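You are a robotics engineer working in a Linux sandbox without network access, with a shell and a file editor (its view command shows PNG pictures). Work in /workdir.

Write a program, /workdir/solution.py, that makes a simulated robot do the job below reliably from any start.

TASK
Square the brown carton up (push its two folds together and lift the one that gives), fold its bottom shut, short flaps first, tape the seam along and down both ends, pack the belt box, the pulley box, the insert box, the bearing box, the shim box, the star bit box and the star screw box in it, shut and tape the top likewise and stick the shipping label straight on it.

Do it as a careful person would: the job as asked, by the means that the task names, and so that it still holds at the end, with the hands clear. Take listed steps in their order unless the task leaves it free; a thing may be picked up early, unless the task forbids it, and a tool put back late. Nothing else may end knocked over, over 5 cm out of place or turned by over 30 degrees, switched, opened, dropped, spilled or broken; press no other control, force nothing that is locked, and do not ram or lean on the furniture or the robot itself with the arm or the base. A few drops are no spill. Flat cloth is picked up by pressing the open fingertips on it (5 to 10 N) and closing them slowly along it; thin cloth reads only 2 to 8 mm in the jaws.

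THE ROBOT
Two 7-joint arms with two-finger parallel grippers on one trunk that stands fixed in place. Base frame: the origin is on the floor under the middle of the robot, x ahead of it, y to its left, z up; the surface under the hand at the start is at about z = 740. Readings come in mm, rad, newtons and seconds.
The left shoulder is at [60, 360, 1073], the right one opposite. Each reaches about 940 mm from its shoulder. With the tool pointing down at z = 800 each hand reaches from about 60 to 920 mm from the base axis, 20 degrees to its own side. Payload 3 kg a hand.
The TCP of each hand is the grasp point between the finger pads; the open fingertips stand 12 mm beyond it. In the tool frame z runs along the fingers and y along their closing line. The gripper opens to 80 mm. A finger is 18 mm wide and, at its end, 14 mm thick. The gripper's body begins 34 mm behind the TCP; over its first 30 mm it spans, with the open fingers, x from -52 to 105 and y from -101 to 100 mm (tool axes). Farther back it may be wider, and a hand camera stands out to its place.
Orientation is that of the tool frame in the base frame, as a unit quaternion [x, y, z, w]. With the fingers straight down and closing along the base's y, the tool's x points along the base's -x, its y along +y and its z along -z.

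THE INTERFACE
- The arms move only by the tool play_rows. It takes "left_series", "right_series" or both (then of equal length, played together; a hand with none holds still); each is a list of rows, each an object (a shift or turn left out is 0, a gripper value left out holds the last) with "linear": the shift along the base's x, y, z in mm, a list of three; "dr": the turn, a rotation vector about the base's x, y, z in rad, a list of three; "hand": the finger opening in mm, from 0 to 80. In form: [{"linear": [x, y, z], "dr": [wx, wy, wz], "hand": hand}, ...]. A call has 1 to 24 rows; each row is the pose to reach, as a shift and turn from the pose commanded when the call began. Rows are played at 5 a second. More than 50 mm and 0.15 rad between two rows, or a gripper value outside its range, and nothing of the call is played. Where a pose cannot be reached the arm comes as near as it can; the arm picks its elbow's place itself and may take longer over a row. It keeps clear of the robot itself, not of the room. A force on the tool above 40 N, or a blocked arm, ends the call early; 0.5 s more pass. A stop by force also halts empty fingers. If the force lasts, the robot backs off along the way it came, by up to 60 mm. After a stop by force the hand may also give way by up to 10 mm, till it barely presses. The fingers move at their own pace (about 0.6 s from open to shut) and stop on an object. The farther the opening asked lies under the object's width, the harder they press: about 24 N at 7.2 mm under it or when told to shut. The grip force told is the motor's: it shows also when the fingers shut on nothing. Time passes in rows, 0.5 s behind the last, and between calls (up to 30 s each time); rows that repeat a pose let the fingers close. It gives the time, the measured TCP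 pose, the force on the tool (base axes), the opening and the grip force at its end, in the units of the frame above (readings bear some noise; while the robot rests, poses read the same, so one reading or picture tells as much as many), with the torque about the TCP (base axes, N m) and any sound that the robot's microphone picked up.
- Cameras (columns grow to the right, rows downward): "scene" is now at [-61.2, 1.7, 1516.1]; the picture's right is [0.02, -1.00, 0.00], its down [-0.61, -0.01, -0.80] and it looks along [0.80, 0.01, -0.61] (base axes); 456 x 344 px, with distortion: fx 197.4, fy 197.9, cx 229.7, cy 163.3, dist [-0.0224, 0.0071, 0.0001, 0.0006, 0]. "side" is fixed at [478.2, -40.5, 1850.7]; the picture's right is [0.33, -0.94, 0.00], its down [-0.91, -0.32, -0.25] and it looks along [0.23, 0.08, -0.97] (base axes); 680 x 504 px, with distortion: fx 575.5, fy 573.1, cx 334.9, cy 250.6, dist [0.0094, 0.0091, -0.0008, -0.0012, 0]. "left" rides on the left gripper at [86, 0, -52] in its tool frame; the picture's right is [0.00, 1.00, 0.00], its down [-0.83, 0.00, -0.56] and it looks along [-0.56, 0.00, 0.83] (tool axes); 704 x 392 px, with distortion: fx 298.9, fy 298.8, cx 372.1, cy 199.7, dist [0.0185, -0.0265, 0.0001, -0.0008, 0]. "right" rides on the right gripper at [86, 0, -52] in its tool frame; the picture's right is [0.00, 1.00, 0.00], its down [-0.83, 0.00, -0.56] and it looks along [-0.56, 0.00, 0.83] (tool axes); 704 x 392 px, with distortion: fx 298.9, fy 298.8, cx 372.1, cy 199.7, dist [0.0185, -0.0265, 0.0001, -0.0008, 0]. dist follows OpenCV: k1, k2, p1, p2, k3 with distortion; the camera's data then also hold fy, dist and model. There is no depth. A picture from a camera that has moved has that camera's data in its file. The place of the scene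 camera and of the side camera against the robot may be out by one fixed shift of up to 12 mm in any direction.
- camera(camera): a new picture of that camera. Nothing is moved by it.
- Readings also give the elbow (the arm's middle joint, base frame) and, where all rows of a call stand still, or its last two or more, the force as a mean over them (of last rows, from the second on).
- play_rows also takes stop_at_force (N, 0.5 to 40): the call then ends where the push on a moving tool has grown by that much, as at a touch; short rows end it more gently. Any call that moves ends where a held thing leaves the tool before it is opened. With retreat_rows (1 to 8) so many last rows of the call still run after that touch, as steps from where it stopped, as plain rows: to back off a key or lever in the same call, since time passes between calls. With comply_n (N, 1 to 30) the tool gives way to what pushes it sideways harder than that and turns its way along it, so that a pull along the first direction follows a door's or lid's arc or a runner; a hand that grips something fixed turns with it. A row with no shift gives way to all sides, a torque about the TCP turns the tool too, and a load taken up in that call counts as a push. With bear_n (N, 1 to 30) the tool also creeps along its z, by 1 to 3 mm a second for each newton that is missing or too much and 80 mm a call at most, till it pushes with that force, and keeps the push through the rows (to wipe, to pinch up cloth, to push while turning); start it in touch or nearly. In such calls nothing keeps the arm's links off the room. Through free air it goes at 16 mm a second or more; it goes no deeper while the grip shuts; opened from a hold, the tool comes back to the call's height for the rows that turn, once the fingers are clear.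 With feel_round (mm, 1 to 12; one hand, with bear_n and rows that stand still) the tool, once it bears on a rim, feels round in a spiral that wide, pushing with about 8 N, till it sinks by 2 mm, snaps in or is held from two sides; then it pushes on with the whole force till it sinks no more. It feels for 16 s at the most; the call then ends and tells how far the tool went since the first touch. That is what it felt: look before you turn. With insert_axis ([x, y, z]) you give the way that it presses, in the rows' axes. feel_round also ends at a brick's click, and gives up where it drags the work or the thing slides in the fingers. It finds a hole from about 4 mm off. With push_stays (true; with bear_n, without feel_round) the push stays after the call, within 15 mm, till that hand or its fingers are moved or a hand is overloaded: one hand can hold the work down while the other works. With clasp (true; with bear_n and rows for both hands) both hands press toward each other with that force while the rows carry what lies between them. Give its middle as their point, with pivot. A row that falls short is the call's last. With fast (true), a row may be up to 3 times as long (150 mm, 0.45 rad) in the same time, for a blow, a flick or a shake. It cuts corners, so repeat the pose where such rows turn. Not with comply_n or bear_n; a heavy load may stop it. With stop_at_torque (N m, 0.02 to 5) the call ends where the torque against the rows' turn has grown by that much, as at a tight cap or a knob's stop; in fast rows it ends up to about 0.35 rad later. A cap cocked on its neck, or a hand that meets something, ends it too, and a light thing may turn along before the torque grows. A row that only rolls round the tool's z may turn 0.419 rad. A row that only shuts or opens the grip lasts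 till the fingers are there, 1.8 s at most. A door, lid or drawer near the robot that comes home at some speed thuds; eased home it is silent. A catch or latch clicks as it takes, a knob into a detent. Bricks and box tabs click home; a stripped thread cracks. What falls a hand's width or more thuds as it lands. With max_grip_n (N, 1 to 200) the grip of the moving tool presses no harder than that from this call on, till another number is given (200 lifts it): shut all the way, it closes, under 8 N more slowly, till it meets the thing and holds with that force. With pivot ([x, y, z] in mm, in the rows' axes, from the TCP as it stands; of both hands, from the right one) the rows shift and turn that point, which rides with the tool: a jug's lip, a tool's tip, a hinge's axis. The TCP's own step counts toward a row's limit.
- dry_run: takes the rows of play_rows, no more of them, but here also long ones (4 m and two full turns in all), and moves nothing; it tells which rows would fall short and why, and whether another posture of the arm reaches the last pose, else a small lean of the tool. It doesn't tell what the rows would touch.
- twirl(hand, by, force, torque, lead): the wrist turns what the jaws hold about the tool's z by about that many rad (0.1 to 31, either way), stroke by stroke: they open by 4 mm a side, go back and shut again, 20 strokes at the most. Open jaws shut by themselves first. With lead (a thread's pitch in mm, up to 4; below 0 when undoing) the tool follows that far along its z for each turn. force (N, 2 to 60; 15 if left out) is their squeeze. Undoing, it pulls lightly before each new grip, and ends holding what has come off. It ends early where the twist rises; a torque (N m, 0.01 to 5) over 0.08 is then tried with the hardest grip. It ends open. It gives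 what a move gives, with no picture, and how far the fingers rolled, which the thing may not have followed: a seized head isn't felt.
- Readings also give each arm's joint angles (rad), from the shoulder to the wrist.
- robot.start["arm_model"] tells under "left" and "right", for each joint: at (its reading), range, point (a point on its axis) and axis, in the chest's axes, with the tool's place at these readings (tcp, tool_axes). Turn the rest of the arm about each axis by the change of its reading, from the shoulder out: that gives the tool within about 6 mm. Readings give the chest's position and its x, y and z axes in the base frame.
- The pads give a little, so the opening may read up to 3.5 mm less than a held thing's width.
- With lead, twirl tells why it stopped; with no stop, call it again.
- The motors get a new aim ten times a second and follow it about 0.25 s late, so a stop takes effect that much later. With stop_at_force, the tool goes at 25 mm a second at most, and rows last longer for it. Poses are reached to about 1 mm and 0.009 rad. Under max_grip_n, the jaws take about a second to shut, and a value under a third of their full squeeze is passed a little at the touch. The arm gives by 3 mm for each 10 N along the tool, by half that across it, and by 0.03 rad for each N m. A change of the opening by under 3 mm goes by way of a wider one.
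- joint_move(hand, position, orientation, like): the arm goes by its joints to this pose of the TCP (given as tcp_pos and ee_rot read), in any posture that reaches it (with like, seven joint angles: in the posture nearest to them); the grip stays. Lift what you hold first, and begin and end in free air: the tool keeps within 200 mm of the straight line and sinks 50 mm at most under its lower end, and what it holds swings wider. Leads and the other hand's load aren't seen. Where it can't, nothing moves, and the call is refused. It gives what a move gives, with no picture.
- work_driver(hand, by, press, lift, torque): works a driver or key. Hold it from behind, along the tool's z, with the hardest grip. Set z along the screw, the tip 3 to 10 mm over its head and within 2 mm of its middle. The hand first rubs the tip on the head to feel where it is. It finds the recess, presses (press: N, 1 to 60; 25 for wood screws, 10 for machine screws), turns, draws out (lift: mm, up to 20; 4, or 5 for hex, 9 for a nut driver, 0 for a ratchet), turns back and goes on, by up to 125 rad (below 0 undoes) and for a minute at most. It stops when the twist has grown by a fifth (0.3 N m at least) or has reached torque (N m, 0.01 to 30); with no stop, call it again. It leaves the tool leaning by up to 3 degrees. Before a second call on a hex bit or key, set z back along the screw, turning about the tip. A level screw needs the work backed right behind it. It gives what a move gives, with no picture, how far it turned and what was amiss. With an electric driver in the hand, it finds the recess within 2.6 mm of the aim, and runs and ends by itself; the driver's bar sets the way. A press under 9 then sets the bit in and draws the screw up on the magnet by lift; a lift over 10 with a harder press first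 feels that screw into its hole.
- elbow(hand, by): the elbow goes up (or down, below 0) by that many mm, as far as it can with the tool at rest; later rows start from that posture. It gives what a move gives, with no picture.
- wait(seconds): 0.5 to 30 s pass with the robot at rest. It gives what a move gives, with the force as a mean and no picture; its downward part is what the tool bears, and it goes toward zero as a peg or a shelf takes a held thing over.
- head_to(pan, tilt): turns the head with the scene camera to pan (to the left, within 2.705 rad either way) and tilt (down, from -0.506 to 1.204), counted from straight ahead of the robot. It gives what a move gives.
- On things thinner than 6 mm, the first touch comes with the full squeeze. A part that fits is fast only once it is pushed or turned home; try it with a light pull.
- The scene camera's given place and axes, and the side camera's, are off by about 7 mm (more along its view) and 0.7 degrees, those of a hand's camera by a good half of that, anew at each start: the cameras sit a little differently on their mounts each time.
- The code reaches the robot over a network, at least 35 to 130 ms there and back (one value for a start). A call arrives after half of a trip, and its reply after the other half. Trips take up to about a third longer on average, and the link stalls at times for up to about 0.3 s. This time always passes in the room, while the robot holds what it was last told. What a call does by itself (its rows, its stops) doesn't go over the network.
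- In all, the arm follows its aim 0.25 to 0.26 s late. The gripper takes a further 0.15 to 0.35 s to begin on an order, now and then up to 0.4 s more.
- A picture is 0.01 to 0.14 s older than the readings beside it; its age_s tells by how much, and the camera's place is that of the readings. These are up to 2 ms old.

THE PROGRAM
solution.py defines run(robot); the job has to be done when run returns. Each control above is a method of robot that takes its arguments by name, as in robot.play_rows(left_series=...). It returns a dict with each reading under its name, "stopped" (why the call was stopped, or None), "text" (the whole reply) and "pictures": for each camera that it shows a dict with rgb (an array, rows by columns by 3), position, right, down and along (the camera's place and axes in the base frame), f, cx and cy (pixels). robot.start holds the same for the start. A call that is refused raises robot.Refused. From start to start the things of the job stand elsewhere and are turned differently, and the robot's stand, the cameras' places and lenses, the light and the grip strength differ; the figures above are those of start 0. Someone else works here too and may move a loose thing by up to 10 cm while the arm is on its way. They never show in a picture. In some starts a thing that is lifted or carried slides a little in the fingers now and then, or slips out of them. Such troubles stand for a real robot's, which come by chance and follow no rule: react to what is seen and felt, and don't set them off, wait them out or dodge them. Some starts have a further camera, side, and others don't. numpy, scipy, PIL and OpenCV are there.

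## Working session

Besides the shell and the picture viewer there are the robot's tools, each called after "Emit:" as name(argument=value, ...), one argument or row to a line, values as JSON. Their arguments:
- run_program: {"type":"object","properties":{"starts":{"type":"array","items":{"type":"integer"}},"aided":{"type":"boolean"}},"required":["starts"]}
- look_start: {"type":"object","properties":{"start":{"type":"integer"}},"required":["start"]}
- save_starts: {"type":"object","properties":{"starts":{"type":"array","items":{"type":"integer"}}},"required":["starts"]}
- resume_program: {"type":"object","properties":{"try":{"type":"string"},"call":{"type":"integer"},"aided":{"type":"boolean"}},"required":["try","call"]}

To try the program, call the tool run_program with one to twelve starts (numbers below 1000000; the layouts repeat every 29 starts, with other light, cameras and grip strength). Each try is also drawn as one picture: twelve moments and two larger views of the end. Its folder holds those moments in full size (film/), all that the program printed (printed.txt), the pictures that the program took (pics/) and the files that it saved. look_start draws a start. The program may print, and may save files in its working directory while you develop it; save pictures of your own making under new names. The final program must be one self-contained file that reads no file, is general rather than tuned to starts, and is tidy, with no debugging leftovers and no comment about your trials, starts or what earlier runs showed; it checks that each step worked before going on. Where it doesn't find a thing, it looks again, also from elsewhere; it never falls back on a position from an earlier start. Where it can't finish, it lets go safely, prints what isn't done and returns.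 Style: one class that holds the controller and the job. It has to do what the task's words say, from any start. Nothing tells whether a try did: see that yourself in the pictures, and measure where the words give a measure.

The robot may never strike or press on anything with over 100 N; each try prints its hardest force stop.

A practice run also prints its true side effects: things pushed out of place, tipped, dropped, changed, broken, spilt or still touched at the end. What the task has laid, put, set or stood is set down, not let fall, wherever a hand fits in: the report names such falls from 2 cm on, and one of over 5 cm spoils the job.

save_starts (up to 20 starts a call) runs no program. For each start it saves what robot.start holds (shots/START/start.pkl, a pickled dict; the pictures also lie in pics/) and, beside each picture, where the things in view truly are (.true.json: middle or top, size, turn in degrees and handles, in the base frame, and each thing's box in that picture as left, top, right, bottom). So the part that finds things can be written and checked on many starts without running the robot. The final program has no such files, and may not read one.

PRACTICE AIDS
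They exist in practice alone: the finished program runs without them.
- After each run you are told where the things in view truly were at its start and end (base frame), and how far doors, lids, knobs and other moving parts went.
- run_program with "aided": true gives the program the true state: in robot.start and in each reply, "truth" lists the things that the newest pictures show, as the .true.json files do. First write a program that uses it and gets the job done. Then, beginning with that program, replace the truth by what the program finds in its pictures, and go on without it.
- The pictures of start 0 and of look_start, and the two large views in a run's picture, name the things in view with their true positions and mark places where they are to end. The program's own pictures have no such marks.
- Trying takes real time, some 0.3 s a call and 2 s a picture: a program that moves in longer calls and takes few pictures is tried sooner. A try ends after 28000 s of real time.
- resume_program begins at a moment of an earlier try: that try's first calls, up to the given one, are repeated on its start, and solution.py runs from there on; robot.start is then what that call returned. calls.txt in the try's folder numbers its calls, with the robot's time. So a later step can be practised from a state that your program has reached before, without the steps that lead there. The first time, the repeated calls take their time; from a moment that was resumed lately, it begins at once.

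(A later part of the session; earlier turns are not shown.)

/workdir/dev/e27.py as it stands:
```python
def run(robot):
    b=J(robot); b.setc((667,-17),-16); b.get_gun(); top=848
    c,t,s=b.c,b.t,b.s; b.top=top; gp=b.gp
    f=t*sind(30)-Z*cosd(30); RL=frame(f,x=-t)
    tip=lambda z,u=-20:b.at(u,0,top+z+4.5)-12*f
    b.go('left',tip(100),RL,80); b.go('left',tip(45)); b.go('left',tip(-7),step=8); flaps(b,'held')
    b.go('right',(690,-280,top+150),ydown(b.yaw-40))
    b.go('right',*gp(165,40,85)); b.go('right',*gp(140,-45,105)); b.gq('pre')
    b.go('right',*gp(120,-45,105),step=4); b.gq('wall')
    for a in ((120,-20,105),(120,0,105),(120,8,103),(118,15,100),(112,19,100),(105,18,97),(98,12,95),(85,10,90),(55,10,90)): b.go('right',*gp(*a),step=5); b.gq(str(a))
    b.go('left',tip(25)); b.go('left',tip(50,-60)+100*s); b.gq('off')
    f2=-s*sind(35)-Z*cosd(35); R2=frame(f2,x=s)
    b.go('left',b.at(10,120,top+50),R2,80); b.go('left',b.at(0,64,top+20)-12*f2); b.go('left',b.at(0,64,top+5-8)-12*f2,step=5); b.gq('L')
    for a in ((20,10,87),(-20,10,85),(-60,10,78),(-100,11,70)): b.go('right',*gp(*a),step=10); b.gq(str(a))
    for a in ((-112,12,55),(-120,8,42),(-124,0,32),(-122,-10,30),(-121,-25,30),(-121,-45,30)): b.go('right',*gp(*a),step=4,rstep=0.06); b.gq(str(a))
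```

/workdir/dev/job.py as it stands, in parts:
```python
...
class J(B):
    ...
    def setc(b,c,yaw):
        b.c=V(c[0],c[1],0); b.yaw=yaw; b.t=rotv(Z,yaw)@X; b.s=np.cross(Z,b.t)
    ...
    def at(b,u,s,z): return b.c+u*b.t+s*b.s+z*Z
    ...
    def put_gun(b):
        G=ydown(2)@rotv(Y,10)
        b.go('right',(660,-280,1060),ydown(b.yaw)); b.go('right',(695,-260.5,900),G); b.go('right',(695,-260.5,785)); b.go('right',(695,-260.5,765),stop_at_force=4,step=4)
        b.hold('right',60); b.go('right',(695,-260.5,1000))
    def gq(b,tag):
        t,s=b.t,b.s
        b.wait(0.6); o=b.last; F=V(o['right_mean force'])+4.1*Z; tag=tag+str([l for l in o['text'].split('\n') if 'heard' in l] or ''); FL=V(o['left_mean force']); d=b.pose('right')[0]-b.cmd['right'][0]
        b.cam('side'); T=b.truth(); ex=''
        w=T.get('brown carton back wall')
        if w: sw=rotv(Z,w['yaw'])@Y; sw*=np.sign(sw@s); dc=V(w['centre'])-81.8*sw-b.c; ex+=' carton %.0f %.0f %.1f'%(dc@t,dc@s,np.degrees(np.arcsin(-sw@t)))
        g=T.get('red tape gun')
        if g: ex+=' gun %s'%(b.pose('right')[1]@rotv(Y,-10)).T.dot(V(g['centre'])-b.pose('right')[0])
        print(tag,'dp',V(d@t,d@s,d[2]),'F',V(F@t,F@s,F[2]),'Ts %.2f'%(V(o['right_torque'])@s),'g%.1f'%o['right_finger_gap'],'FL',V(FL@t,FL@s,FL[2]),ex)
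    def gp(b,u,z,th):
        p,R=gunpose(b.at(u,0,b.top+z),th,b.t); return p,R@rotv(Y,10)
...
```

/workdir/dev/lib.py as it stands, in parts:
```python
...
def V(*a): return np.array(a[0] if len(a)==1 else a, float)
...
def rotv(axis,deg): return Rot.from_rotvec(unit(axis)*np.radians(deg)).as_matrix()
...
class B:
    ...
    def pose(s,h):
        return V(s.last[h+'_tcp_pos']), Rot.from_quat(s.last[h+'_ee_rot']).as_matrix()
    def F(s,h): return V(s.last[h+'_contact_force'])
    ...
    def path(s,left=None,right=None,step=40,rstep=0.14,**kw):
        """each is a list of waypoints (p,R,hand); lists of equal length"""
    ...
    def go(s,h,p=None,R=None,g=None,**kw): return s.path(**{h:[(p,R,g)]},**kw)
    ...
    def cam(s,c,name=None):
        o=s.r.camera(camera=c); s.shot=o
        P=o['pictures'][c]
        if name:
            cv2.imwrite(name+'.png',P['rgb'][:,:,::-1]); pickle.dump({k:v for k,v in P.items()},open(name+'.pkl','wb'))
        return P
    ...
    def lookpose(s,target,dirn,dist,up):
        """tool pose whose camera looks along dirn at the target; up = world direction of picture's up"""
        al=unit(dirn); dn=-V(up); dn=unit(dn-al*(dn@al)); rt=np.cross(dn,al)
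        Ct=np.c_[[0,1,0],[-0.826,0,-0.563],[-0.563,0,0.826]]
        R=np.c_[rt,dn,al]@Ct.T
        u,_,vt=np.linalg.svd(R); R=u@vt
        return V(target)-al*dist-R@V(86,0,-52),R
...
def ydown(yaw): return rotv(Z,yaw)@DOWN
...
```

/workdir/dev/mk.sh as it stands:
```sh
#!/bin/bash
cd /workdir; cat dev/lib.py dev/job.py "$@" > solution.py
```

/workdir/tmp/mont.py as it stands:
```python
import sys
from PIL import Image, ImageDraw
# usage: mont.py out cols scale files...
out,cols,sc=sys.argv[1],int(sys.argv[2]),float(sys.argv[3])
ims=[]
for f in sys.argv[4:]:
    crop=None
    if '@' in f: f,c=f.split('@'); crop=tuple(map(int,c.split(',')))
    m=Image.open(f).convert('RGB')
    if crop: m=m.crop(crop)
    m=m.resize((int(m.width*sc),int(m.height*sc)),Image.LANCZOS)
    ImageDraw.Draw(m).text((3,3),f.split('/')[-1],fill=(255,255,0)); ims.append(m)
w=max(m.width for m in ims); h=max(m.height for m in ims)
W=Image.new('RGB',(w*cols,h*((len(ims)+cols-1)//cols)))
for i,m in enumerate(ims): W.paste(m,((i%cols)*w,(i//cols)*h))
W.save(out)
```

Emit:
resume_program(
  try="045_start5",
  call=435,
  aided=true,
)

```text
start 5: the program crashed; ended at 748 s after 13 calls; force stops 0; side effects: pk carton back top is still touched; pk carton front top is still touched; pk gun is still touched; picture: runs/048_start5/film.png
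truly, at the start (base frame, mm): brown carton middle [725.0, 130.0, 742.0], turned -90.0 degrees; belt box middle [710.0, 320.0, 754.0], turned -92.0 degrees; brown carton inside top [680.0, 130.0, 823.0], turned -90.0 degrees; pulley box middle [800.0, 310.0, 755.0], turned -86.0 degrees; insert box middle [625.0, 315.0, 751.0], turned -87.0 degrees; bearing box middle [640.0, 415.0, 754.0], turned -95.0 degrees; shim box middle [885.0, 340.0, 750.0], turned -88.0 degrees; star bit box middle [805.0, 415.0, 750.0], turned -94.0 degrees; star screw box middle [725.0, 420.0, 751.0], turned -84.0 degrees; shipping label middle [845.0, -380.0, 815.0], turned -90.0 degrees; brown carton back bottom flap middle [634.0, -30.0, 751.0], turned to 0.0 degrees (shut 90.0, open 0.0); brown carton back wall middle [725.0, -30.0, 751.0], turned to 178.0 degrees (shut 90.0, open 0.0); brown carton front bottom flap middle [634.0, 130.0, 742.0], turned to 0.0 degrees (shut 90.0, open 0.0); brown carton left bottom flap middle [638.0, 160.0, 748.0], turned to 0.0 degrees (shut 90.0, open 0.0); brown carton left wall middle [725.0, 160.0, 748.0], turned to 2.0 degrees (shut 90.0, open 0.0); red tape gun middle [744.0, -241.0, 769.0], turned 2.0 degrees
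truly, at the end (base frame, mm): brown carton middle [645.0, -95.0, 792.0], turned 164.0 degrees; shipping label middle [845.0, -380.0, 815.0], turned -90.0 degrees; brown carton back top flap middle [679.0, 23.0, 844.0], turned to 88.0 degrees (shut 90.0, open 0.0); brown carton right top flap middle [599.0, 3.0, 839.0], turned to 89.6 degrees (shut 90.0, open 0.0); brown carton front top flap middle [656.0, -56.0, 845.0], turned to 87.8 degrees (shut 90.0, open 0.0); red tape gun middle [881.0, -78.0, 918.0], turned 164.0 degrees; brown carton left top flap middle [736.0, -36.0, 839.0], turned to 89.6 degrees (shut 90.0, open 0.0); brown carton back wall middle [690.0, 62.0, 792.0], turned to 90.1 degrees (shut 90.0, open 0.0); brown carton right wall middle [560.0, 14.0, 792.0], turned to 89.9 degrees (shut 90.0, open 0.0); brown carton left wall middle [775.0, -48.0, 792.0], turned to 89.9 degrees (shut 90.0, open 0.0); leaflet middle [1159.0, 30.0, 873.0], turned -90.0 degrees; label feeder middle [871.0, -380.0, 777.0], turned -90.0 degrees
truly, parts that move: brown carton back bottom flap turns from 90 (shut) to 0 (open) degrees: 0 at the start, 0 to 90 on the way, 90 at the end; brown carton back wall turns from 90 (shut) to 0 (open) degrees: 178 at the start, 90.1 to 178 on the way, 90.1 at the end; brown carton front bottom flap turns from 90 (shut) to 0 (open) degrees: 0 at the start, 0 to 0 on the way, 0 at the end; brown carton left bottom flap turns from 90 (shut) to 0 (open) degrees: 0 at the start, 0 to 89.7 on the way, 89.7 at the end; brown carton left wall turns from 90 (shut) to 0 (open) degrees: 2 at the start, 2 to 89.9 on the way, 89.9 at the end; brown carton front top flap turns from 90 (shut) to 0 (open) degrees: 48.4 at the start, 48.4 to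 87.8 on the way, 87.8 at the end; brown carton back top flap turns from 90 (shut) to 0 (open) degrees: 48.9 at the start, 48.9 to 88 on the way, 88 at the end; brown carton right top flap turns from 90 (shut) to 0 (open) degrees: 87.1 at the start, 87.1 to 89.6 on the way, 89.6 at the end
held bt:87.3 bw:90.1 ft:87.2 lt:89.5 lw:89.9 rt:89.5 rw:89.9 None None | L [-2.8  1.7 11.5] [2.2 2.5 5.7] R [ 0.5 -0.1 -5.1] [-3.8 -0.1  2.5] 
Traceback (most recent call last):
  File "solution.py", line 347, in run
    b.go('right',*gp(165,40,85)); b.go('right',*gp(140,-45,105)); b.gq('pre')
                                                                  ~~~~^^^^^^^
  File "solution.py", line 201, in gq
    if w: sw=rotv(Z,w['yaw'])@Y; sw*=np.sign(sw@s); dc=V(w['centre'])-81.8*sw-b.c; ex+=' carton %.0f %.0f %.1f'%(dc@t,dc@s,np.degrees(np.arcsin(-sw@t)))
                    ~^^^^^^^
KeyError: 'yaw'
```

```bash
cd /workdir; python3 - <<'EOF'
s=open('dev/job.py').read()
i=s.index("        if w: sw=rotv(Z,w['yaw'])"); j=s.index("        g=T.get('red tape gun')")
s=s[:i]+"        if w: dc=V(w['centre'])-81.8*s-b.c; ex+=' carton %.0f %.0f'%(dc@t,dc@s)\n"+s[j:]
open('dev/job.py','w').write(s)
EOF
dev/mk.sh dev/e27.py
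```

```text
(no output)
```

Emit:
resume_program(
  try="045_start5",
  call=435,
  aided=true,
)

```text
start 5: the program ran to its end; ended at 819 s after 82 calls; force stops 0; side effects: pk carton back top is still touched; pk gun is still touched; picture: runs/049_start5/film.png
truly, at the start (base frame, mm): brown carton middle [725.0, 130.0, 742.0], turned -90.0 degrees; belt box middle [710.0, 320.0, 754.0], turned -92.0 degrees; brown carton inside top [680.0, 130.0, 823.0], turned -90.0 degrees; pulley box middle [800.0, 310.0, 755.0], turned -86.0 degrees; insert box middle [625.0, 315.0, 751.0], turned -87.0 degrees; bearing box middle [640.0, 415.0, 754.0], turned -95.0 degrees; shim box middle [885.0, 340.0, 750.0], turned -88.0 degrees; star bit box middle [805.0, 415.0, 750.0], turned -94.0 degrees; star screw box middle [725.0, 420.0, 751.0], turned -84.0 degrees; shipping label middle [845.0, -380.0, 815.0], turned -90.0 degrees; brown carton back bottom flap middle [634.0, -30.0, 751.0], turned to 0.0 degrees (shut 90.0, open 0.0); brown carton back wall middle [725.0, -30.0, 751.0], turned to 178.0 degrees (shut 90.0, open 0.0); brown carton front bottom flap middle [634.0, 130.0, 742.0], turned to 0.0 degrees (shut 90.0, open 0.0); brown carton left bottom flap middle [638.0, 160.0, 748.0], turned to 0.0 degrees (shut 90.0, open 0.0); brown carton left wall middle [725.0, 160.0, 748.0], turned to 2.0 degrees (shut 90.0, open 0.0); red tape gun middle [744.0, -241.0, 769.0], turned 2.0 degrees
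truly, at the end (base frame, mm): brown carton middle [644.0, -95.0, 792.0], turned 164.0 degrees; shipping label middle [845.0, -380.0, 815.0], turned -90.0 degrees; brown carton back top flap middle [679.0, 23.0, 843.0], turned to 90.3 degrees (shut 90.0, open 0.0); brown carton back wall middle [690.0, 62.0, 792.0], turned to 90.1 degrees (shut 90.0, open 0.0); red tape gun middle [466.0, 43.0, 934.0], turned -15.0 degrees; brown carton left top flap middle [735.0, -36.0, 839.0], turned to 90.0 degrees (shut 90.0, open 0.0); brown carton right top flap middle [599.0, 3.0, 839.0], turned to 90.0 degrees (shut 90.0, open 0.0); brown carton front top flap middle [656.0, -56.0, 843.0], turned to 90.3 degrees (shut 90.0, open 0.0); brown carton left wall middle [774.0, -48.0, 792.0], turned to 89.9 degrees (shut 90.0, open 0.0); brown carton right wall middle [560.0, 15.0, 792.0], turned to 89.9 degrees (shut 90.0, open 0.0)
truly, parts that move: brown carton back bottom flap turns from 90 (shut) to 0 (open) degrees: 0 at the start, 0 to 90 on the way, 90 at the end; brown carton back wall turns from 90 (shut) to 0 (open) degrees: 178 at the start, 90.1 to 178 on the way, 90.1 at the end; brown carton front bottom flap turns from 90 (shut) to 0 (open) degrees: 0 at the start, 0 to 0 on the way, 0 at the end; brown carton left bottom flap turns from 90 (shut) to 0 (open) degrees: 0 at the start, 0 to 89.7 on the way, 89.7 at the end; brown carton left wall turns from 90 (shut) to 0 (open) degrees: 2 at the start, 2 to 89.9 on the way, 89.9 at the end; brown carton front top flap turns from 90 (shut) to 0 (open) degrees: 48.4 at the start, 48.4 to 90.3 on the way, 90.3 at the end; brown carton back top flap turns from 90 (shut) to 0 (open) degrees: 48.9 at the start, 48.9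 to 90.3 on the way, 90.3 at the end; brown carton right top flap turns from 90 (shut) to 0 (open) degrees: 87.1 at the start, 87.1 to 90 on the way, 90 at the end
 0.2]
  TXT ['heard: rip']
(120, 8, 103) dp [ 0.9 -0.9  2.4] F [4.  0.1 2.8] Ts -0.54 g22.1 FL [ 0.5 -1.3 10.2]  carton 0 0 gun [-56.8  17.7   0.9]
(118, 15, 100) dp [-0.7 -0.6  1. ] F [1.8 0.3 1. ] Ts -0.27 g22.1 FL [ 0.6 -1.1  9.9]  carton 0 0 gun [-56.3  17.5   0.6]
(112, 19, 100) dp [ 0.3 -0.9  1.7] F [2.9 0.1 3.4] Ts -0.26 g22.1 FL [ 0.6 -1.1  9.8]  carton 0 0 gun [-56.   17.3   0.4]
(105, 18, 97) dp [-0.1  0.6  1.4] F [0.2 0.9 6.5] Ts 0.38 g22.1 FL [ 1.6 -1.4  8.1]  carton 0 0 gun [-56.2  17.3   0.8]
(98, 12, 95) dp [-0.  -0.1  5.5] F [ 1.6 -0.3 13.2] Ts 0.43 g22.1 FL [ 0.7 -2.1  7.1]  carton 0 0 gun [-56.4  17.6   0.4]
  TXT ['heard: rip']
(85, 10, 90) dp [-0.1  0.3  8. ] F [ 1.8  0.4 19.1] Ts 0.36 g22.1 FL [ 1.1 -2.   6.5]  carton 0 0 gun [-56.9  17.3   1.3]
  TXT ['heard: rip']
(55, 10, 90) dp [0.2 1.3 8.2] F [ 2.2 -0.4 20.4] Ts 0.29 g22.1 FL [ 0.3 -1.9  6.4]  carton 0 0 gun [-57.1  17.5   1.4]
off dp [0.1 1.3 8.1] F [ 2.  -0.2 20.5] Ts 0.42 g22.1 FL [0.3 0.1 0.2]  carton 0 0 gun [-57.   17.6   1.2]
L dp [-0.7  1.4  7.7] F [ 1.8 -0.4 20.4] Ts 0.42 g22.1 FL [-4.1  0.7 10.7]  carton 0 0 gun [-56.5  17.5   0.8]
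  TXT ['heard: rip']
(20, 10, 87) dp [1.  1.2 8.2] F [ 1.8 -0.  19.6] Ts 0.12 g22.1 FL [-4.2  0.3 11. ]  carton 0 0 gun [-56.6  16.8   0.9]
  TXT ['heard: rip']
(-20, 10, 85) dp [-0.3  1.7  8.1] F [ 2.1 -1.  23.8] Ts 0.05 g22.1 FL [-3.9  0.4 10.6]  carton 0 0 gun [-56.1  16.6   0.8]
  TXT ['heard: rip']
(-60, 10, 78) dp [ 0.9 -0.1  7.8] F [ 2.   0.1 23.1] Ts -0.60 g22.1 FL [-3.9  0.5 10.7]  carton 0 0 gun [-57.2  17.5   0.5]
  TXT ['heard: rip']
(-100, 11, 70) dp [-0.7  0.6  5.7] F [ 1.6 -0.2 15.9] Ts -0.82 g22.1 FL [-4.2  0.2 10.9]  carton 0 0 gun [-56.8  17.    1.1]
  TXT ['heard: rip']
(-112, 12, 55) dp [-0.3  0.2  2.6] F [ 0.9 -0.3  9.8] Ts -0.79 g22.1 FL [-4.3  0.3 11. ]  carton 0 0 gun [-56.5  17.3   0.4]
(-120, 8, 42) dp [-0.5  0.2  2.7] F [0.1 0.1 9.3] Ts -0.91 g22.1 FL [-4.1  0.3 11.1]  carton 0 0 gun [-56.6  17.8   0.8]
(-124, 0, 32) dp [-0.3  0.1  2.5] F [ 0.3 -0.4 10.1] Ts -1.29 g22.2 FL [-4.1  0.4 10.9]  carton 0 0 gun [-55.7  18.8   1.1]
(-122, -10, 30) dp [-0.8 -0.1  3.4] F [-0.7 -0.3 10.8] Ts -1.41 g23.1 FL [-3.6  0.4 10.8]  carton 0 0 gun [-54.8  21.8   0.7]
  TXT ['heard: rip']
(-121, -25, 30) dp [-1.9 -0.   2.8] F [-1.1 -0.2 11.6] Ts -1.59 g24.7 FL [-1.5  0.4 10.5]  carton 0 0 gun [-52.5  26.5   0.6]
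(-121, -45, 30) dp [-0.7  0.9  2.3] F [ 0.3 -0.4 11.7] Ts -1.88 g27.4 FL [-1.3  0.7 10.7]  carton 0 0 gun [-49.3  31.6   1. ]
```

```bash
cd /workdir; grep -v "^truly" runs/049_start5/printed.txt | head -12 | cut -c1-170; grep -l snap runs/*/printed.txt; grep -B2 -A1 snap runs/03[0-3]*/printed.txt | cut -c1-200 | head -40;  python3 - <<'EOF'
import sys; sys.path.insert(0,'/workdir/dev')
import glob
print(sorted(glob.glob('/workdir/runs/049_start5/pics/*png'))[-3:])
EOF
```

```text
held bt:87.0 bw:90.1 ft:86.7 lt:89.5 lw:89.9 rt:89.5 rw:89.9 None None | L [-1.3  0.6 12.5] [2.9 4.  6.2] R [ 0.8  1.2 -3.9] [-3.7 -0.3  2.3] 
pre dp [-0.2 -0.4  0. ] F [ 0.2  0.1 -0.1] Ts 0.02 g22.1 FL [ 1.2 -1.4  9.6]  carton 0 0 gun [-56.6  17.3   0.2]
  TXT ['heard: rip, snap, rip']
wall dp [ 2.3 -1.8  0.5] F [5.  0.3 0.5] Ts -0.88 g22.1 FL [ 1.  -1.2 10. ]  carton 0 0 gun [-57.   18.1   0.4]
  TXT ['heard: snap, rip']
(120, -20, 105) dp [ 2.3 -0.8 -0.8] F [ 4.3 -0.2 -0.4] Ts -0.84 g22.1 FL [ 0.5 -1.  10. ]  carton 0 0 gun [-56.8  17.7   0.6]
  TXT ['heard: rip']
(120, 0, 105) dp [ 1.7 -0.7 -0.6] F [ 4.8 -0.4 -0.6] Ts -0.93 g22.1 FL [ 0.2 -1.3 10.1]  carton 0 0 gun [-57.   17.4   0.2]
  TXT ['heard: rip']
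(120, 8, 103) dp [ 0.9 -0.9  2.4] F [4.  0.1 2.8] Ts -0.54 g22.1 FL [ 0.5 -1.3 10.2]  carton 0 0 gun [-56.8  17.7   0.9]
(118, 15, 100) dp [-0.7 -0.6  1. ] F [1.8 0.3 1. ] Ts -0.27 g22.1 FL [ 0.6 -1.1  9.9]  carton 0 0 gun [-56.3  17.5   0.6]
(112, 19, 100) dp [ 0.3 -0.9  1.7] F [2.9 0.1 3.4] Ts -0.26 g22.1 FL [ 0.6 -1.1  9.8]  carton 0 0 gun [-56.   17.3   0.4]
runs/034_start5/printed.txt
runs/046_start5/printed.txt
runs/049_start5/printed.txt
['/workdir/runs/049_start5/pics/571_side.png', '/workdir/runs/049_start5/pics/574_side.png', '/workdir/runs/049_start5/pics/577_side.png']
```

```bash
cd /workdir; grep -c snap runs/034_start5/printed.txt; grep -B4 "^wall" runs/034_start5/printed.txt | cut -c1-150; grep -n "heard" runs/03[0-3]*/printed.txt | cut -c1-150 | head -20; cat > dev/e28.py <<'EOF'
def run(robot):
    b=J(robot); b.setc((667,-17),-16); b.top=848; gp=b.gp
    b.go('right',*gp(-121,-20,30),step=5)
    for a in ((-135,5,30),(-135,-10,30),(-128,-25,30),(-125,-45,30),(-125,-72,30)): b.go('right',*gp(*a),step=4,rstep=0.06); b.gq(str(a))
    for th in (38,44,50,56): b.go('right',*gp(-125,-72,th),step=8,rstep=0.06); b.gq('th%d'%th)
    b.go('right',*gp(-140,-72,56),step=4); b.go('right',*gp(-170,-60,56),step=8); b.gq('away')
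    b.go('left',b.cmd['left'][0]+V(0,60,150)); b.go('right',*b.gp(-170,120,80)); b.put_gun()
    b.go('right',(560,-300,1080))
    b.go('left',(560,200,1050),ydown(-60)); b.go('left',*b.lookpose(b.at(-113,0,800),b.t-0.7*Z,250,-Z)); b.cam('left','l0')
    b.go('left',(560,250,1080),ydown(-60))
    b.go('right',(700,-100,1080),ydown(90)); b.go('right',*b.lookpose(b.at(113,0,810),-0.6*b.t-Z,220,-Z)); b.cam('right','r0')
EOF
dev/mk.sh dev/e28.py; tail -1 runs/049_start5/calls.txt
```

```text
1
   c [665.0, -23.0, 916.0] -23.0
held bb:84.9 fb:84.0 lb:89.4 lw:89.9 rb:89.4 [666.0, -23.0, 916.0] -23.0 | L [-1.5 -0.3 10.9] [ 0.  -0.8  7.7] R [-0.4 -0.1 -5. ] [0.1 0.9 1.8] 
pre dp [ 1.6  2.3 -2.6] F [ 0. -0.  0.] Ts 0.02 FL [-2.4  0.4 10.3] [1.25, 1.27, 0.7, 1.09]
  TXT ['heard: rip']
wall dp [ 1.5 -0.1  0.6] F [ 5.3 -0.2 -0.3] Ts -0.98 FL [-2.4  0.1 10.4] [1.36, 1.28, 0.66, 1.0]
runs/030_start5/printed.txt:9:  TXT ['heard: rip']
runs/030_start5/printed.txt:13:  TXT ['heard: rip']
runs/030_start5/printed.txt:15:  TXT ['heard: rip']
runs/030_start5/printed.txt:18:  TXT ['heard: rip']
runs/031_start5/printed.txt:1:  TXT ['heard: rip']
runs/031_start5/printed.txt:8:  TXT ['heard: rip']
runs/031_start5/printed.txt:10:  TXT ['heard: rip']
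runs/031_start5/printed.txt:12:  TXT ['heard: rip']
runs/031_start5/printed.txt:17:  TXT ['heard: rip']
runs/031_start5/printed.txt:19:  TXT ['heard: rip']
runs/032_start5/printed.txt:1:  TXT ['right hand out of reach, approached as far as the arm can: row 11 (row 11: joint 5 at its end (1 is at the shoul
517 818.5 s camera
```

Emit:
resume_program(
  try="049_start5",
  call=517,
  aided=true,
)

```text
start 5: the program ran to its end; ended at 880 s after 48 calls; force stops 0; side effects: none; picture: runs/050_start5/film.png
truly, at the start (base frame, mm): brown carton middle [725.0, 130.0, 742.0], turned -90.0 degrees; belt box middle [710.0, 320.0, 754.0], turned -92.0 degrees; brown carton inside top [680.0, 130.0, 823.0], turned -90.0 degrees; pulley box middle [800.0, 310.0, 755.0], turned -86.0 degrees; insert box middle [625.0, 315.0, 751.0], turned -87.0 degrees; bearing box middle [640.0, 415.0, 754.0], turned -95.0 degrees; shim box middle [885.0, 340.0, 750.0], turned -88.0 degrees; star bit box middle [805.0, 415.0, 750.0], turned -94.0 degrees; star screw box middle [725.0, 420.0, 751.0], turned -84.0 degrees; shipping label middle [845.0, -380.0, 815.0], turned -90.0 degrees; brown carton back bottom flap middle [634.0, -30.0, 751.0], turned to 0.0 degrees (shut 90.0, open 0.0); brown carton back wall middle [725.0, -30.0, 751.0], turned to 178.0 degrees (shut 90.0, open 0.0); brown carton front bottom flap middle [634.0, 130.0, 742.0], turned to 0.0 degrees (shut 90.0, open 0.0); brown carton left bottom flap middle [638.0, 160.0, 748.0], turned to 0.0 degrees (shut 90.0, open 0.0); brown carton left wall middle [725.0, 160.0, 748.0], turned to 2.0 degrees (shut 90.0, open 0.0); red tape gun middle [744.0, -241.0, 769.0], turned 2.0 degrees
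truly, at the end (base frame, mm): brown carton middle [661.0, -96.0, 792.0], turned 168.0 degrees; shipping label middle [845.0, -380.0, 815.0], turned -90.0 degrees; brown carton left top flap middle [748.0, -31.0, 839.0], turned to 89.8 degrees (shut 90.0, open 0.0); brown carton left wall middle [787.0, -40.0, 792.0], turned to 89.9 degrees (shut 90.0, open 0.0); brown carton front top flap middle [669.0, -56.0, 843.0], turned to 90.1 degrees (shut 90.0, open 0.0); brown carton back top flap middle [687.0, 24.0, 843.0], turned to 90.1 degrees (shut 90.0, open 0.0); brown carton back wall middle [696.0, 64.0, 792.0], turned to 90.1 degrees (shut 90.0, open 0.0); brown carton right top flap middle [609.0, -1.0, 839.0], turned to 89.8 degrees (shut 90.0, open 0.0); red tape gun middle [752.0, -246.0, 769.0], turned -1.0 degrees; brown carton right wall middle [569.0, 8.0, 792.0], turned to 89.9 degrees (shut 90.0, open 0.0); label feeder middle [871.0, -380.0, 777.0], turned -90.0 degrees; leaflet middle [1159.0, 30.0, 873.0], turned -90.0 degrees
truly, parts that move: brown carton back bottom flap turns from 90 (shut) to 0 (open) degrees: 0 at the start, 0 to 90 on the way, 90 at the end; brown carton back wall turns from 90 (shut) to 0 (open) degrees: 178 at the start, 90.1 to 178 on the way, 90.1 at the end; brown carton front bottom flap turns from 90 (shut) to 0 (open) degrees: 0 at the start, 0 to 0 on the way, 0 at the end; brown carton left bottom flap turns from 90 (shut) to 0 (open) degrees: 0 at the start, 0 to 89.8 on the way, 89.7 at the end; brown carton left wall turns from 90 (shut) to 0 (open) degrees: 2 at the start, 2 to 89.9 on the way, 89.9 at the end; brown carton front top flap turns from 90 (shut) to 0 (open) degrees: 48.4 at the start, 48.4 to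 90.3 on the way, 90.1 at the end; brown carton back top flap turns from 90 (shut) to 0 (open) degrees: 48.9 at the start, 48.9 to 90.3 on the way, 90.1 at the end; brown carton right top flap turns from 90 (shut) to 0 (open) degrees: 87.1 at the start, 87.1 to 90 on the way, 89.8 at the end
  TXT ['heard: rip']
(-135, 5, 30) dp [ 1.  -0.5 -2.3] F [ 0.  -0.1 -0.1] Ts 0.31 g22.1 FL [-2.   0.5 10.9]  carton 0 0 gun [-55.8  16.7   0.5]
(-135, -10, 30) dp [ 0.2 -0.6 -2. ] F [ 0.3 -0.2 -0.1] Ts 0.32 g22.1 FL [-2.2  0.6 11. ]  carton 0 0 gun [-56.8  16.3   0.7]
(-128, -25, 30) dp [ 0.2 -0.9 -2.3] F [-0.  -0.1  0.2] Ts 0.32 g22.1 FL [-2.   0.4 11.1]  carton 0 0 gun [-56.8  16.6   1. ]
(-125, -45, 30) dp [-0.3 -1.7 -1.7] F [-0.   0.1  0. ] Ts 0.33 g22.1 FL [-2.   0.5 11.2]  carton 0 0 gun [-56.6  17.    0.4]
(-125, -72, 30) dp [-0.4 -1.  -1. ] F [ 0.  -0.1 -0.2] Ts 0.27 g22.1 FL [-1.6  0.6 11. ]  carton 0 0 gun [-56.9  16.3   0.7]
th38 dp [ 1.6 -0.7 -1.7] F [-0.   0.  -0.1] Ts 0.30 g22.1 FL [-1.6  0.6 10.8]  carton 0 0 gun [-56.7  16.4   1.5]
th44 dp [-1.4 -1.8 -1.2] F [-5.   0.1  2. ] Ts 0.50 g22.1 FL [-1.3  0.5 10.7]  carton 0 0 gun [-55.7  16.5   0.6]
th50 dp [-5.3  0.1  0.2] F [-12.8  -1.5   7. ] Ts 0.78 g22.1 FL [ 5.4 -0.   8.7]  carton 2 1 gun [-56.7  16.5   1.3]
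th56 dp [-5.5  0.7  1. ] F [-11.6  -0.3   7. ] Ts 0.79 g22.1 FL [5.6 0.5 8.8]  carton 6 3 gun [-55.9  16.7   0.8]
  TXT ['heard: snap']
away dp [ 1.1 -0.3 -1. ] F [0.1 0.  0.1] Ts 0.24 g22.1 FL [4.  0.6 9.7]  carton 6 3 gun [-56.9  16.8   1.2]
```

```bash
cd /workdir; R=runs/050_start5; python3 tmp/mont.py tmp/m.png 2 1.1 $R/l0.png $R/r0.png
```

```text
(no output)
```

View /workdir/tmp/m.png

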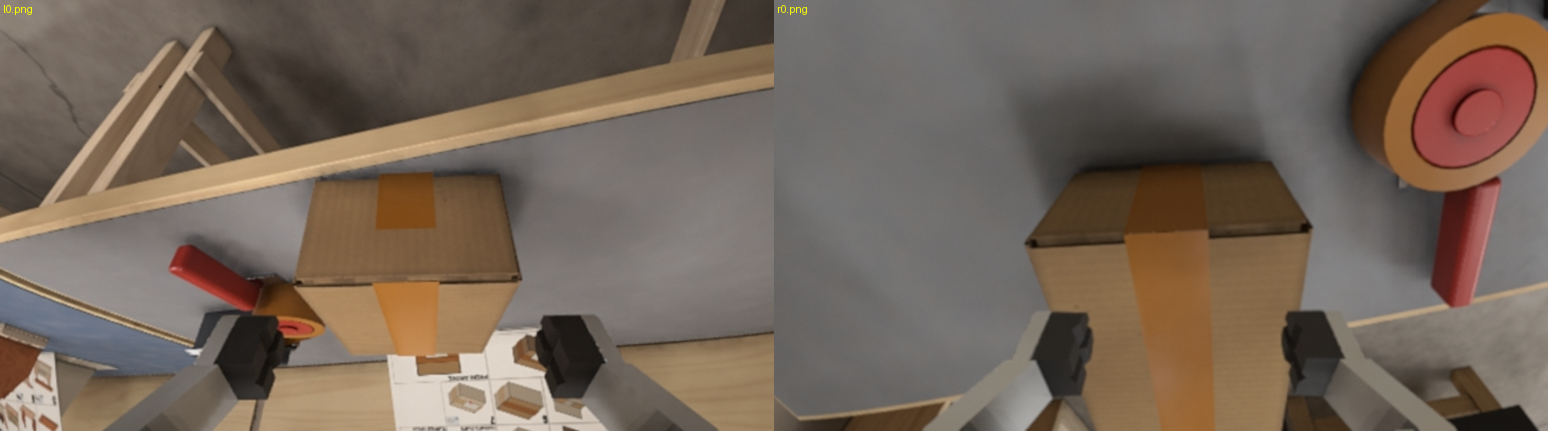

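```bash
cd /workdir; sed -n 436,455p runs/049_start5/calls.txt | tr '\n' ';'; cat > dev/e29.py <<'EOF'
def run(robot):
    b=J(robot); b.setc((667,-17),-16); b.top=848
    def gp(u,z,th,s):
        p,R=b.gp(u,z,th); return p+b.s*s,R
    def go(tag,*a,**k):
        b.go('right',*gp(*a),**k); F=b.F('right')+4.1*Z; print(tag,a,V(F@b.t,F[2]),'%.1f'%((b.pose('right')[0]-gp(0,a[1],a[2],a[3])[0])@b.t))
    for th,z,s in ((105,-30,-50),(112,-45,50),(105,-45,0)):
        b.go('right',*gp(140,z,th,s))
        for u in (126,124,122,120): go('in',u,z,th,s,step=2)
        for dz in (5,15,25): go('up',120,z+dz,th,s,step=5)
        for u in (124,130,145,175): go('out',u,z+25,th,s,step=5)
EOF
dev/mk.sh dev/e29.py
```

```text
436 727.4 s play_rows;437 729.1 s play_rows;438 730.9 s play_rows;439 732.8 s play_rows;440 736.1 s play_rows;441 737.1 s play_rows;442 739.1 s play_rows;443 739.1 s camera;444 741.5 s play_rows;445 744.9 s play_rows;446 746.0 s play_rows;447 747.2 s wait;448 747.2 s camera;449 748.8 s play_rows;450 749.9 s wait;451 750.0 s camera;452 751.6 s play_rows;453 752.7 s wait;454 752.8 s camera;455 754.1 s play_rows;
```

Emit:
resume_program(
  try="049_start5",
  call=448,
  aided=false,
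)

```text
start 5: the program crashed; ended at 762 s after 13 calls; force stops 0; side effects: pk carton back top is still touched; pk carton front top is still touched; pk gun is still touched; picture: runs/051_start5/film.png
truly, at the start (base frame, mm): brown carton middle [725.0, 130.0, 742.0], turned -90.0 degrees; belt box middle [710.0, 320.0, 754.0], turned -92.0 degrees; brown carton inside top [680.0, 130.0, 823.0], turned -90.0 degrees; pulley box middle [800.0, 310.0, 755.0], turned -86.0 degrees; insert box middle [625.0, 315.0, 751.0], turned -87.0 degrees; bearing box middle [640.0, 415.0, 754.0], turned -95.0 degrees; shim box middle [885.0, 340.0, 750.0], turned -88.0 degrees; star bit box middle [805.0, 415.0, 750.0], turned -94.0 degrees; star screw box middle [725.0, 420.0, 751.0], turned -84.0 degrees; shipping label middle [845.0, -380.0, 815.0], turned -90.0 degrees; brown carton back bottom flap middle [634.0, -30.0, 751.0], turned to 0.0 degrees (shut 90.0, open 0.0); brown carton back wall middle [725.0, -30.0, 751.0], turned to 178.0 degrees (shut 90.0, open 0.0); brown carton front bottom flap middle [634.0, 130.0, 742.0], turned to 0.0 degrees (shut 90.0, open 0.0); brown carton left bottom flap middle [638.0, 160.0, 748.0], turned to 0.0 degrees (shut 90.0, open 0.0); brown carton left wall middle [725.0, 160.0, 748.0], turned to 2.0 degrees (shut 90.0, open 0.0); red tape gun middle [744.0, -241.0, 769.0], turned 2.0 degrees
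truly, at the end (base frame, mm): brown carton middle [644.0, -95.0, 792.0], turned 164.0 degrees; shipping label middle [845.0, -380.0, 815.0], turned -90.0 degrees; brown carton back top flap middle [678.0, 23.0, 844.0], turned to 88.1 degrees (shut 90.0, open 0.0); brown carton right top flap middle [599.0, 3.0, 839.0], turned to 89.6 degrees (shut 90.0, open 0.0); brown carton front top flap middle [655.0, -56.0, 845.0], turned to 87.7 degrees (shut 90.0, open 0.0); red tape gun middle [907.0, -64.0, 925.0], turned 165.0 degrees; brown carton left top flap middle [735.0, -36.0, 839.0], turned to 89.6 degrees (shut 90.0, open 0.0); brown carton back wall middle [690.0, 62.0, 792.0], turned to 90.1 degrees (shut 90.0, open 0.0); brown carton right wall middle [560.0, 15.0, 792.0], turned to 89.9 degrees (shut 90.0, open 0.0); brown carton left wall middle [774.0, -48.0, 792.0], turned to 89.9 degrees (shut 90.0, open 0.0); leaflet middle [1159.0, 30.0, 873.0], turned -90.0 degrees; label feeder middle [871.0, -380.0, 777.0], turned -90.0 degrees
truly, parts that move: brown carton back bottom flap turns from 90 (shut) to 0 (open) degrees: 0 at the start, 0 to 90 on the way, 90 at the end; brown carton back wall turns from 90 (shut) to 0 (open) degrees: 178 at the start, 90.1 to 178 on the way, 90.1 at the end; brown carton front bottom flap turns from 90 (shut) to 0 (open) degrees: 0 at the start, 0 to 0 on the way, 0 at the end; brown carton left bottom flap turns from 90 (shut) to 0 (open) degrees: 0 at the start, 0 to 89.7 on the way, 89.7 at the end; brown carton left wall turns from 90 (shut) to 0 (open) degrees: 2 at the start, 2 to 89.9 on the way, 89.9 at the end; brown carton front top flap turns from 90 (shut) to 0 (open) degrees: 48.4 at the start, 48.4 to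 87.7 on the way, 87.7 at the end; brown carton back top flap turns from 90 (shut) to 0 (open) degrees: 48.9 at the start, 48.9 to 88.1 on the way, 88.1 at the end; brown carton right top flap turns from 90 (shut) to 0 (open) degrees: 87.1 at the start, 87.1 to 89.6 on the way, 89.6 at the end
in (126, -30, 105, -50) [ 2.7 -0.3] 126.7
in (124, -30, 105, -50) [ 4.  -0.1] 125.3
in (122, -30, 105, -50) [ 4.1 -1. ] 124.2
in (120, -30, 105, -50) [5.2 0.1] 122.5
up (120, -25, 105, -50) [ 4.2 -0.5] 122.4
up (120, -15, 105, -50) [ 4.6 -0.7] 122.3
up (120, -5, 105, -50) [ 4.4 -0.9] 122.1
out (124, -5, 105, -50) [2.5 0.1] 124.8
out (130, -5, 105, -50) [ 0.5 -0.4] 129.0
out (145, -5, 105, -50) [0.5 0.4] 144.6
out (175, -5, 105, -50) [-0.5 -0.4] 173.9
  off right [ -3.1 -29.9  19.7]
  TXT ['right hand out of reach, approached as far as the arm can: row 3 (row 3: the arm is stretched; short by 38.0 mm and 0.035 rad)']
[1.12, 0.7, -0.5, 1.95, 0.74, 0.11, -0.2] [-0.07, 1.63, 1.28, 0.46, 0.59, 0.92, 1.57]
reach
```

```bash
cd /workdir; python3 - <<'EOF'
s=open('dev/e29.py').read()
s=s.replace("((105,-30,-50),(112,-45,50),(105,-45,0))","((105,-45,0),(108,-45,50),(97,-45,50))").replace("(126,124,122,120)","(130,127,124,121,118,115)").replace("go('up',120","go('up',117").replace("(124,130,145,175)","(124,130,145)").replace("b.go('right',*gp(140,z,th,s))","b.go('right',*gp(140,z,th,s)); b.cam('right','r%d'%th)")
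s=s.replace("print(tag,a,","print(tag,a[:3],")
open('dev/e29.py','w').write(s)
EOF
cat >> dev/e29.py <<'EOF'
    b.go('right',*gp(150,60,95,0)); b.go('right',(680,-300,1050),ydown(-40))
    b.go('left',b.cmd['left'][0]+V(-50,60,150)); b.go('left',(650,150,1080),ydown(-150)); b.go('left',(700,0,1080),ydown(-196)); b.go('left',*b.lookpose(b.at(113,0,810),-0.35*b.t-Z,200,-Z)); b.cam('left','l0')
EOF
dev/mk.sh dev/e29.py
```

```text
(no output)
```

Emit:
resume_program(
  try="049_start5",
  call=448,
  aided=false,
)

```text
start 5: the program ran to its end; ended at 804 s after 49 calls; force stops 0; side effects: pk gun is still touched; picture: runs/052_start5/film.png
truly, at the start (base frame, mm): brown carton middle [725.0, 130.0, 742.0], turned -90.0 degrees; belt box middle [710.0, 320.0, 754.0], turned -92.0 degrees; brown carton inside top [680.0, 130.0, 823.0], turned -90.0 degrees; pulley box middle [800.0, 310.0, 755.0], turned -86.0 degrees; insert box middle [625.0, 315.0, 751.0], turned -87.0 degrees; bearing box middle [640.0, 415.0, 754.0], turned -95.0 degrees; shim box middle [885.0, 340.0, 750.0], turned -88.0 degrees; star bit box middle [805.0, 415.0, 750.0], turned -94.0 degrees; star screw box middle [725.0, 420.0, 751.0], turned -84.0 degrees; shipping label middle [845.0, -380.0, 815.0], turned -90.0 degrees; brown carton back bottom flap middle [634.0, -30.0, 751.0], turned to 0.0 degrees (shut 90.0, open 0.0); brown carton back wall middle [725.0, -30.0, 751.0], turned to 178.0 degrees (shut 90.0, open 0.0); brown carton front bottom flap middle [634.0, 130.0, 742.0], turned to 0.0 degrees (shut 90.0, open 0.0); brown carton left bottom flap middle [638.0, 160.0, 748.0], turned to 0.0 degrees (shut 90.0, open 0.0); brown carton left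 wall middle [725.0, 160.0, 748.0], turned to 2.0 degrees (shut 90.0, open 0.0); red tape gun middle [744.0, -241.0, 769.0], turned 2.0 degrees
truly, at the end (base frame, mm): brown carton middle [636.0, -86.0, 792.0], turned 162.0 degrees; star bit box middle [673.0, 30.0, 811.0], turned -107.0 degrees; star screw box middle [649.0, -44.0, 824.0], turned 73.0 degrees; shipping label middle [845.0, -380.0, 815.0], turned -90.0 degrees; red tape gun middle [735.0, -323.0, 1057.0], turned -40.0 degrees; brown carton left top flap middle [729.0, -29.0, 841.0], turned to 87.1 degrees (shut 90.0, open 0.0); brown carton left wall middle [768.0, -42.0, 792.0], turned to 89.9 degrees (shut 90.0, open 0.0); brown carton front top flap middle [646.0, -56.0, 869.0], turned to 49.7 degrees (shut 90.0, open 0.0); brown carton back top flap middle [676.0, 40.0, 869.0], turned to 50.5 degrees (shut 90.0, open 0.0); brown carton back wall middle [686.0, 70.0, 792.0], turned to 90.1 degrees (shut 90.0, open 0.0); brown carton right top flap middle [593.0, 14.0, 841.0], turned to 87.2 degrees (shut 90.0, open 0.0); brown carton right bottom flap middle [593.0, 14.0, 745.0], turned to 89.7 degrees (shut 90.0, open 0.0); brown carton right wall middle [554.0, 26.0, 792.0], turned to 89.9 degrees (shut 90.0, open 0.0); label feeder middle [871.0, -380.0, 777.0], turned -90.0 degrees; leaflet middle [1159.0, 30.0, 873.0], turned -90.0 degrees
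truly, parts that move: brown carton back bottom flap turns from 90 (shut) to 0 (open) degrees: 0 at the start, 0 to 0 on the way, 0 at the end; brown carton back wall turns from 90 (shut) to 0 (open) degrees: 178 at the start, 90.1 to 178 on the way, 90.1 at the end; brown carton front bottom flap turns from 90 (shut) to 0 (open) degrees: 0 at the start, 0 to 0 on the way, 0 at the end; brown carton left bottom flap turns from 90 (shut) to 0 (open) degrees: 0 at the start, 0 to 0 on the way, 0 at the end; brown carton left wall turns from 90 (shut) to 0 (open) degrees: 2 at the start, 2 to 89.9 on the way, 89.9 at the end; brown carton back top flap turns from 90 (shut) to 0 (open) degrees: 87.8 at the start, 50.5 to 88.2 on the way, 50.5 at the end; brown carton right top flap turns from 90 (shut) to 0 (open) degrees: 89.6 at the start, 87.2 to 89.6 on the way, 87.2 at the end; brown carton front top flap turns from 90 (shut) to 0 (open) degrees: 87.4 at the start, 49.7 to 87.8 on the way, 49.7 at the end
in (130, -45, 105) [ 0.3 -0.2] 130.8
in (127, -45, 105) [ 1.8 -0.4] 127.3
in (124, -45, 105) [ 3.3 -0.1] 125.3
  TXT ['heard: rip']
in (121, -45, 105) [5.8 0.9] 122.3
in (118, -45, 105) [6.2 0. ] 120.1
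in (115, -45, 105) [ 7.8 -0.1] 116.8
  TXT ['heard: snap, rip']
up (117, -40, 105) [ 5.1 -0.9] 118.2
up (117, -30, 105) [ 6.5 -1.1] 118.3
  TXT ['heard: rip']
up (117, -20, 105) [ 4.8 -2. ] 118.3
out (124, -20, 105) [ 2.  -0.1] 123.2
out (130, -20, 105) [-0.2  0.2] 128.9
out (145, -20, 105) [-0.9  1.2] 144.9
  TXT ['heard: snap']
in (130, -45, 108) [ 0.4 -0.2] 128.9
in (127, -45, 108) [2.1 0.7] 127.3
in (124, -45, 108) [4.2 0.2] 124.6
in (121, -45, 108) [5.  0.4] 122.9
in (118, -45, 108) [ 7.  -0.1] 119.0
in (115, -45, 108) [7.3 1.5] 117.1
up (117, -40, 108) [ 5.5 -0.3] 118.2
up (117, -30, 108) [4.9 0. ] 118.7
up (117, -20, 108) [ 6.2 -1.1] 118.3
out (124, -20, 108) [ 0.7 -0.5] 123.6
out (130, -20, 108) [ 0.1 -0.3] 128.8
out (145, -20, 108) [0.4 0.5] 143.4
in (130, -45, 97) [-0.5 -0.1] 129.4
in (127, -45, 97) [ 1.2 -0.4] 126.4
in (124, -45, 97) [ 2.2 -0.4] 124.8
in (121, -45, 97) [ 4.9 -1. ] 122.0
in (118, -45, 97) [4.8 1. ] 119.6
in (115, -45, 97) [ 6.5 -0.1] 116.5
up (117, -40, 97) [ 5.3 -0.5] 118.0
up (117, -30, 97) [4.8 0. ] 117.9
up (117, -20, 97) [5.2 0.1] 118.8
out (124, -20, 97) [ 1.  -0.3] 124.2
out (130, -20, 97) [ 0.4 -0.1] 130.0
out (145, -20, 97) [-0.4 -0.8] 143.3
```

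```bash
cd /workdir; R=runs/052_start5; python3 tmp/mont.py tmp/m.png 2 1.1 $R/l0.png $R/r105.png
```

```text
(no output)
```

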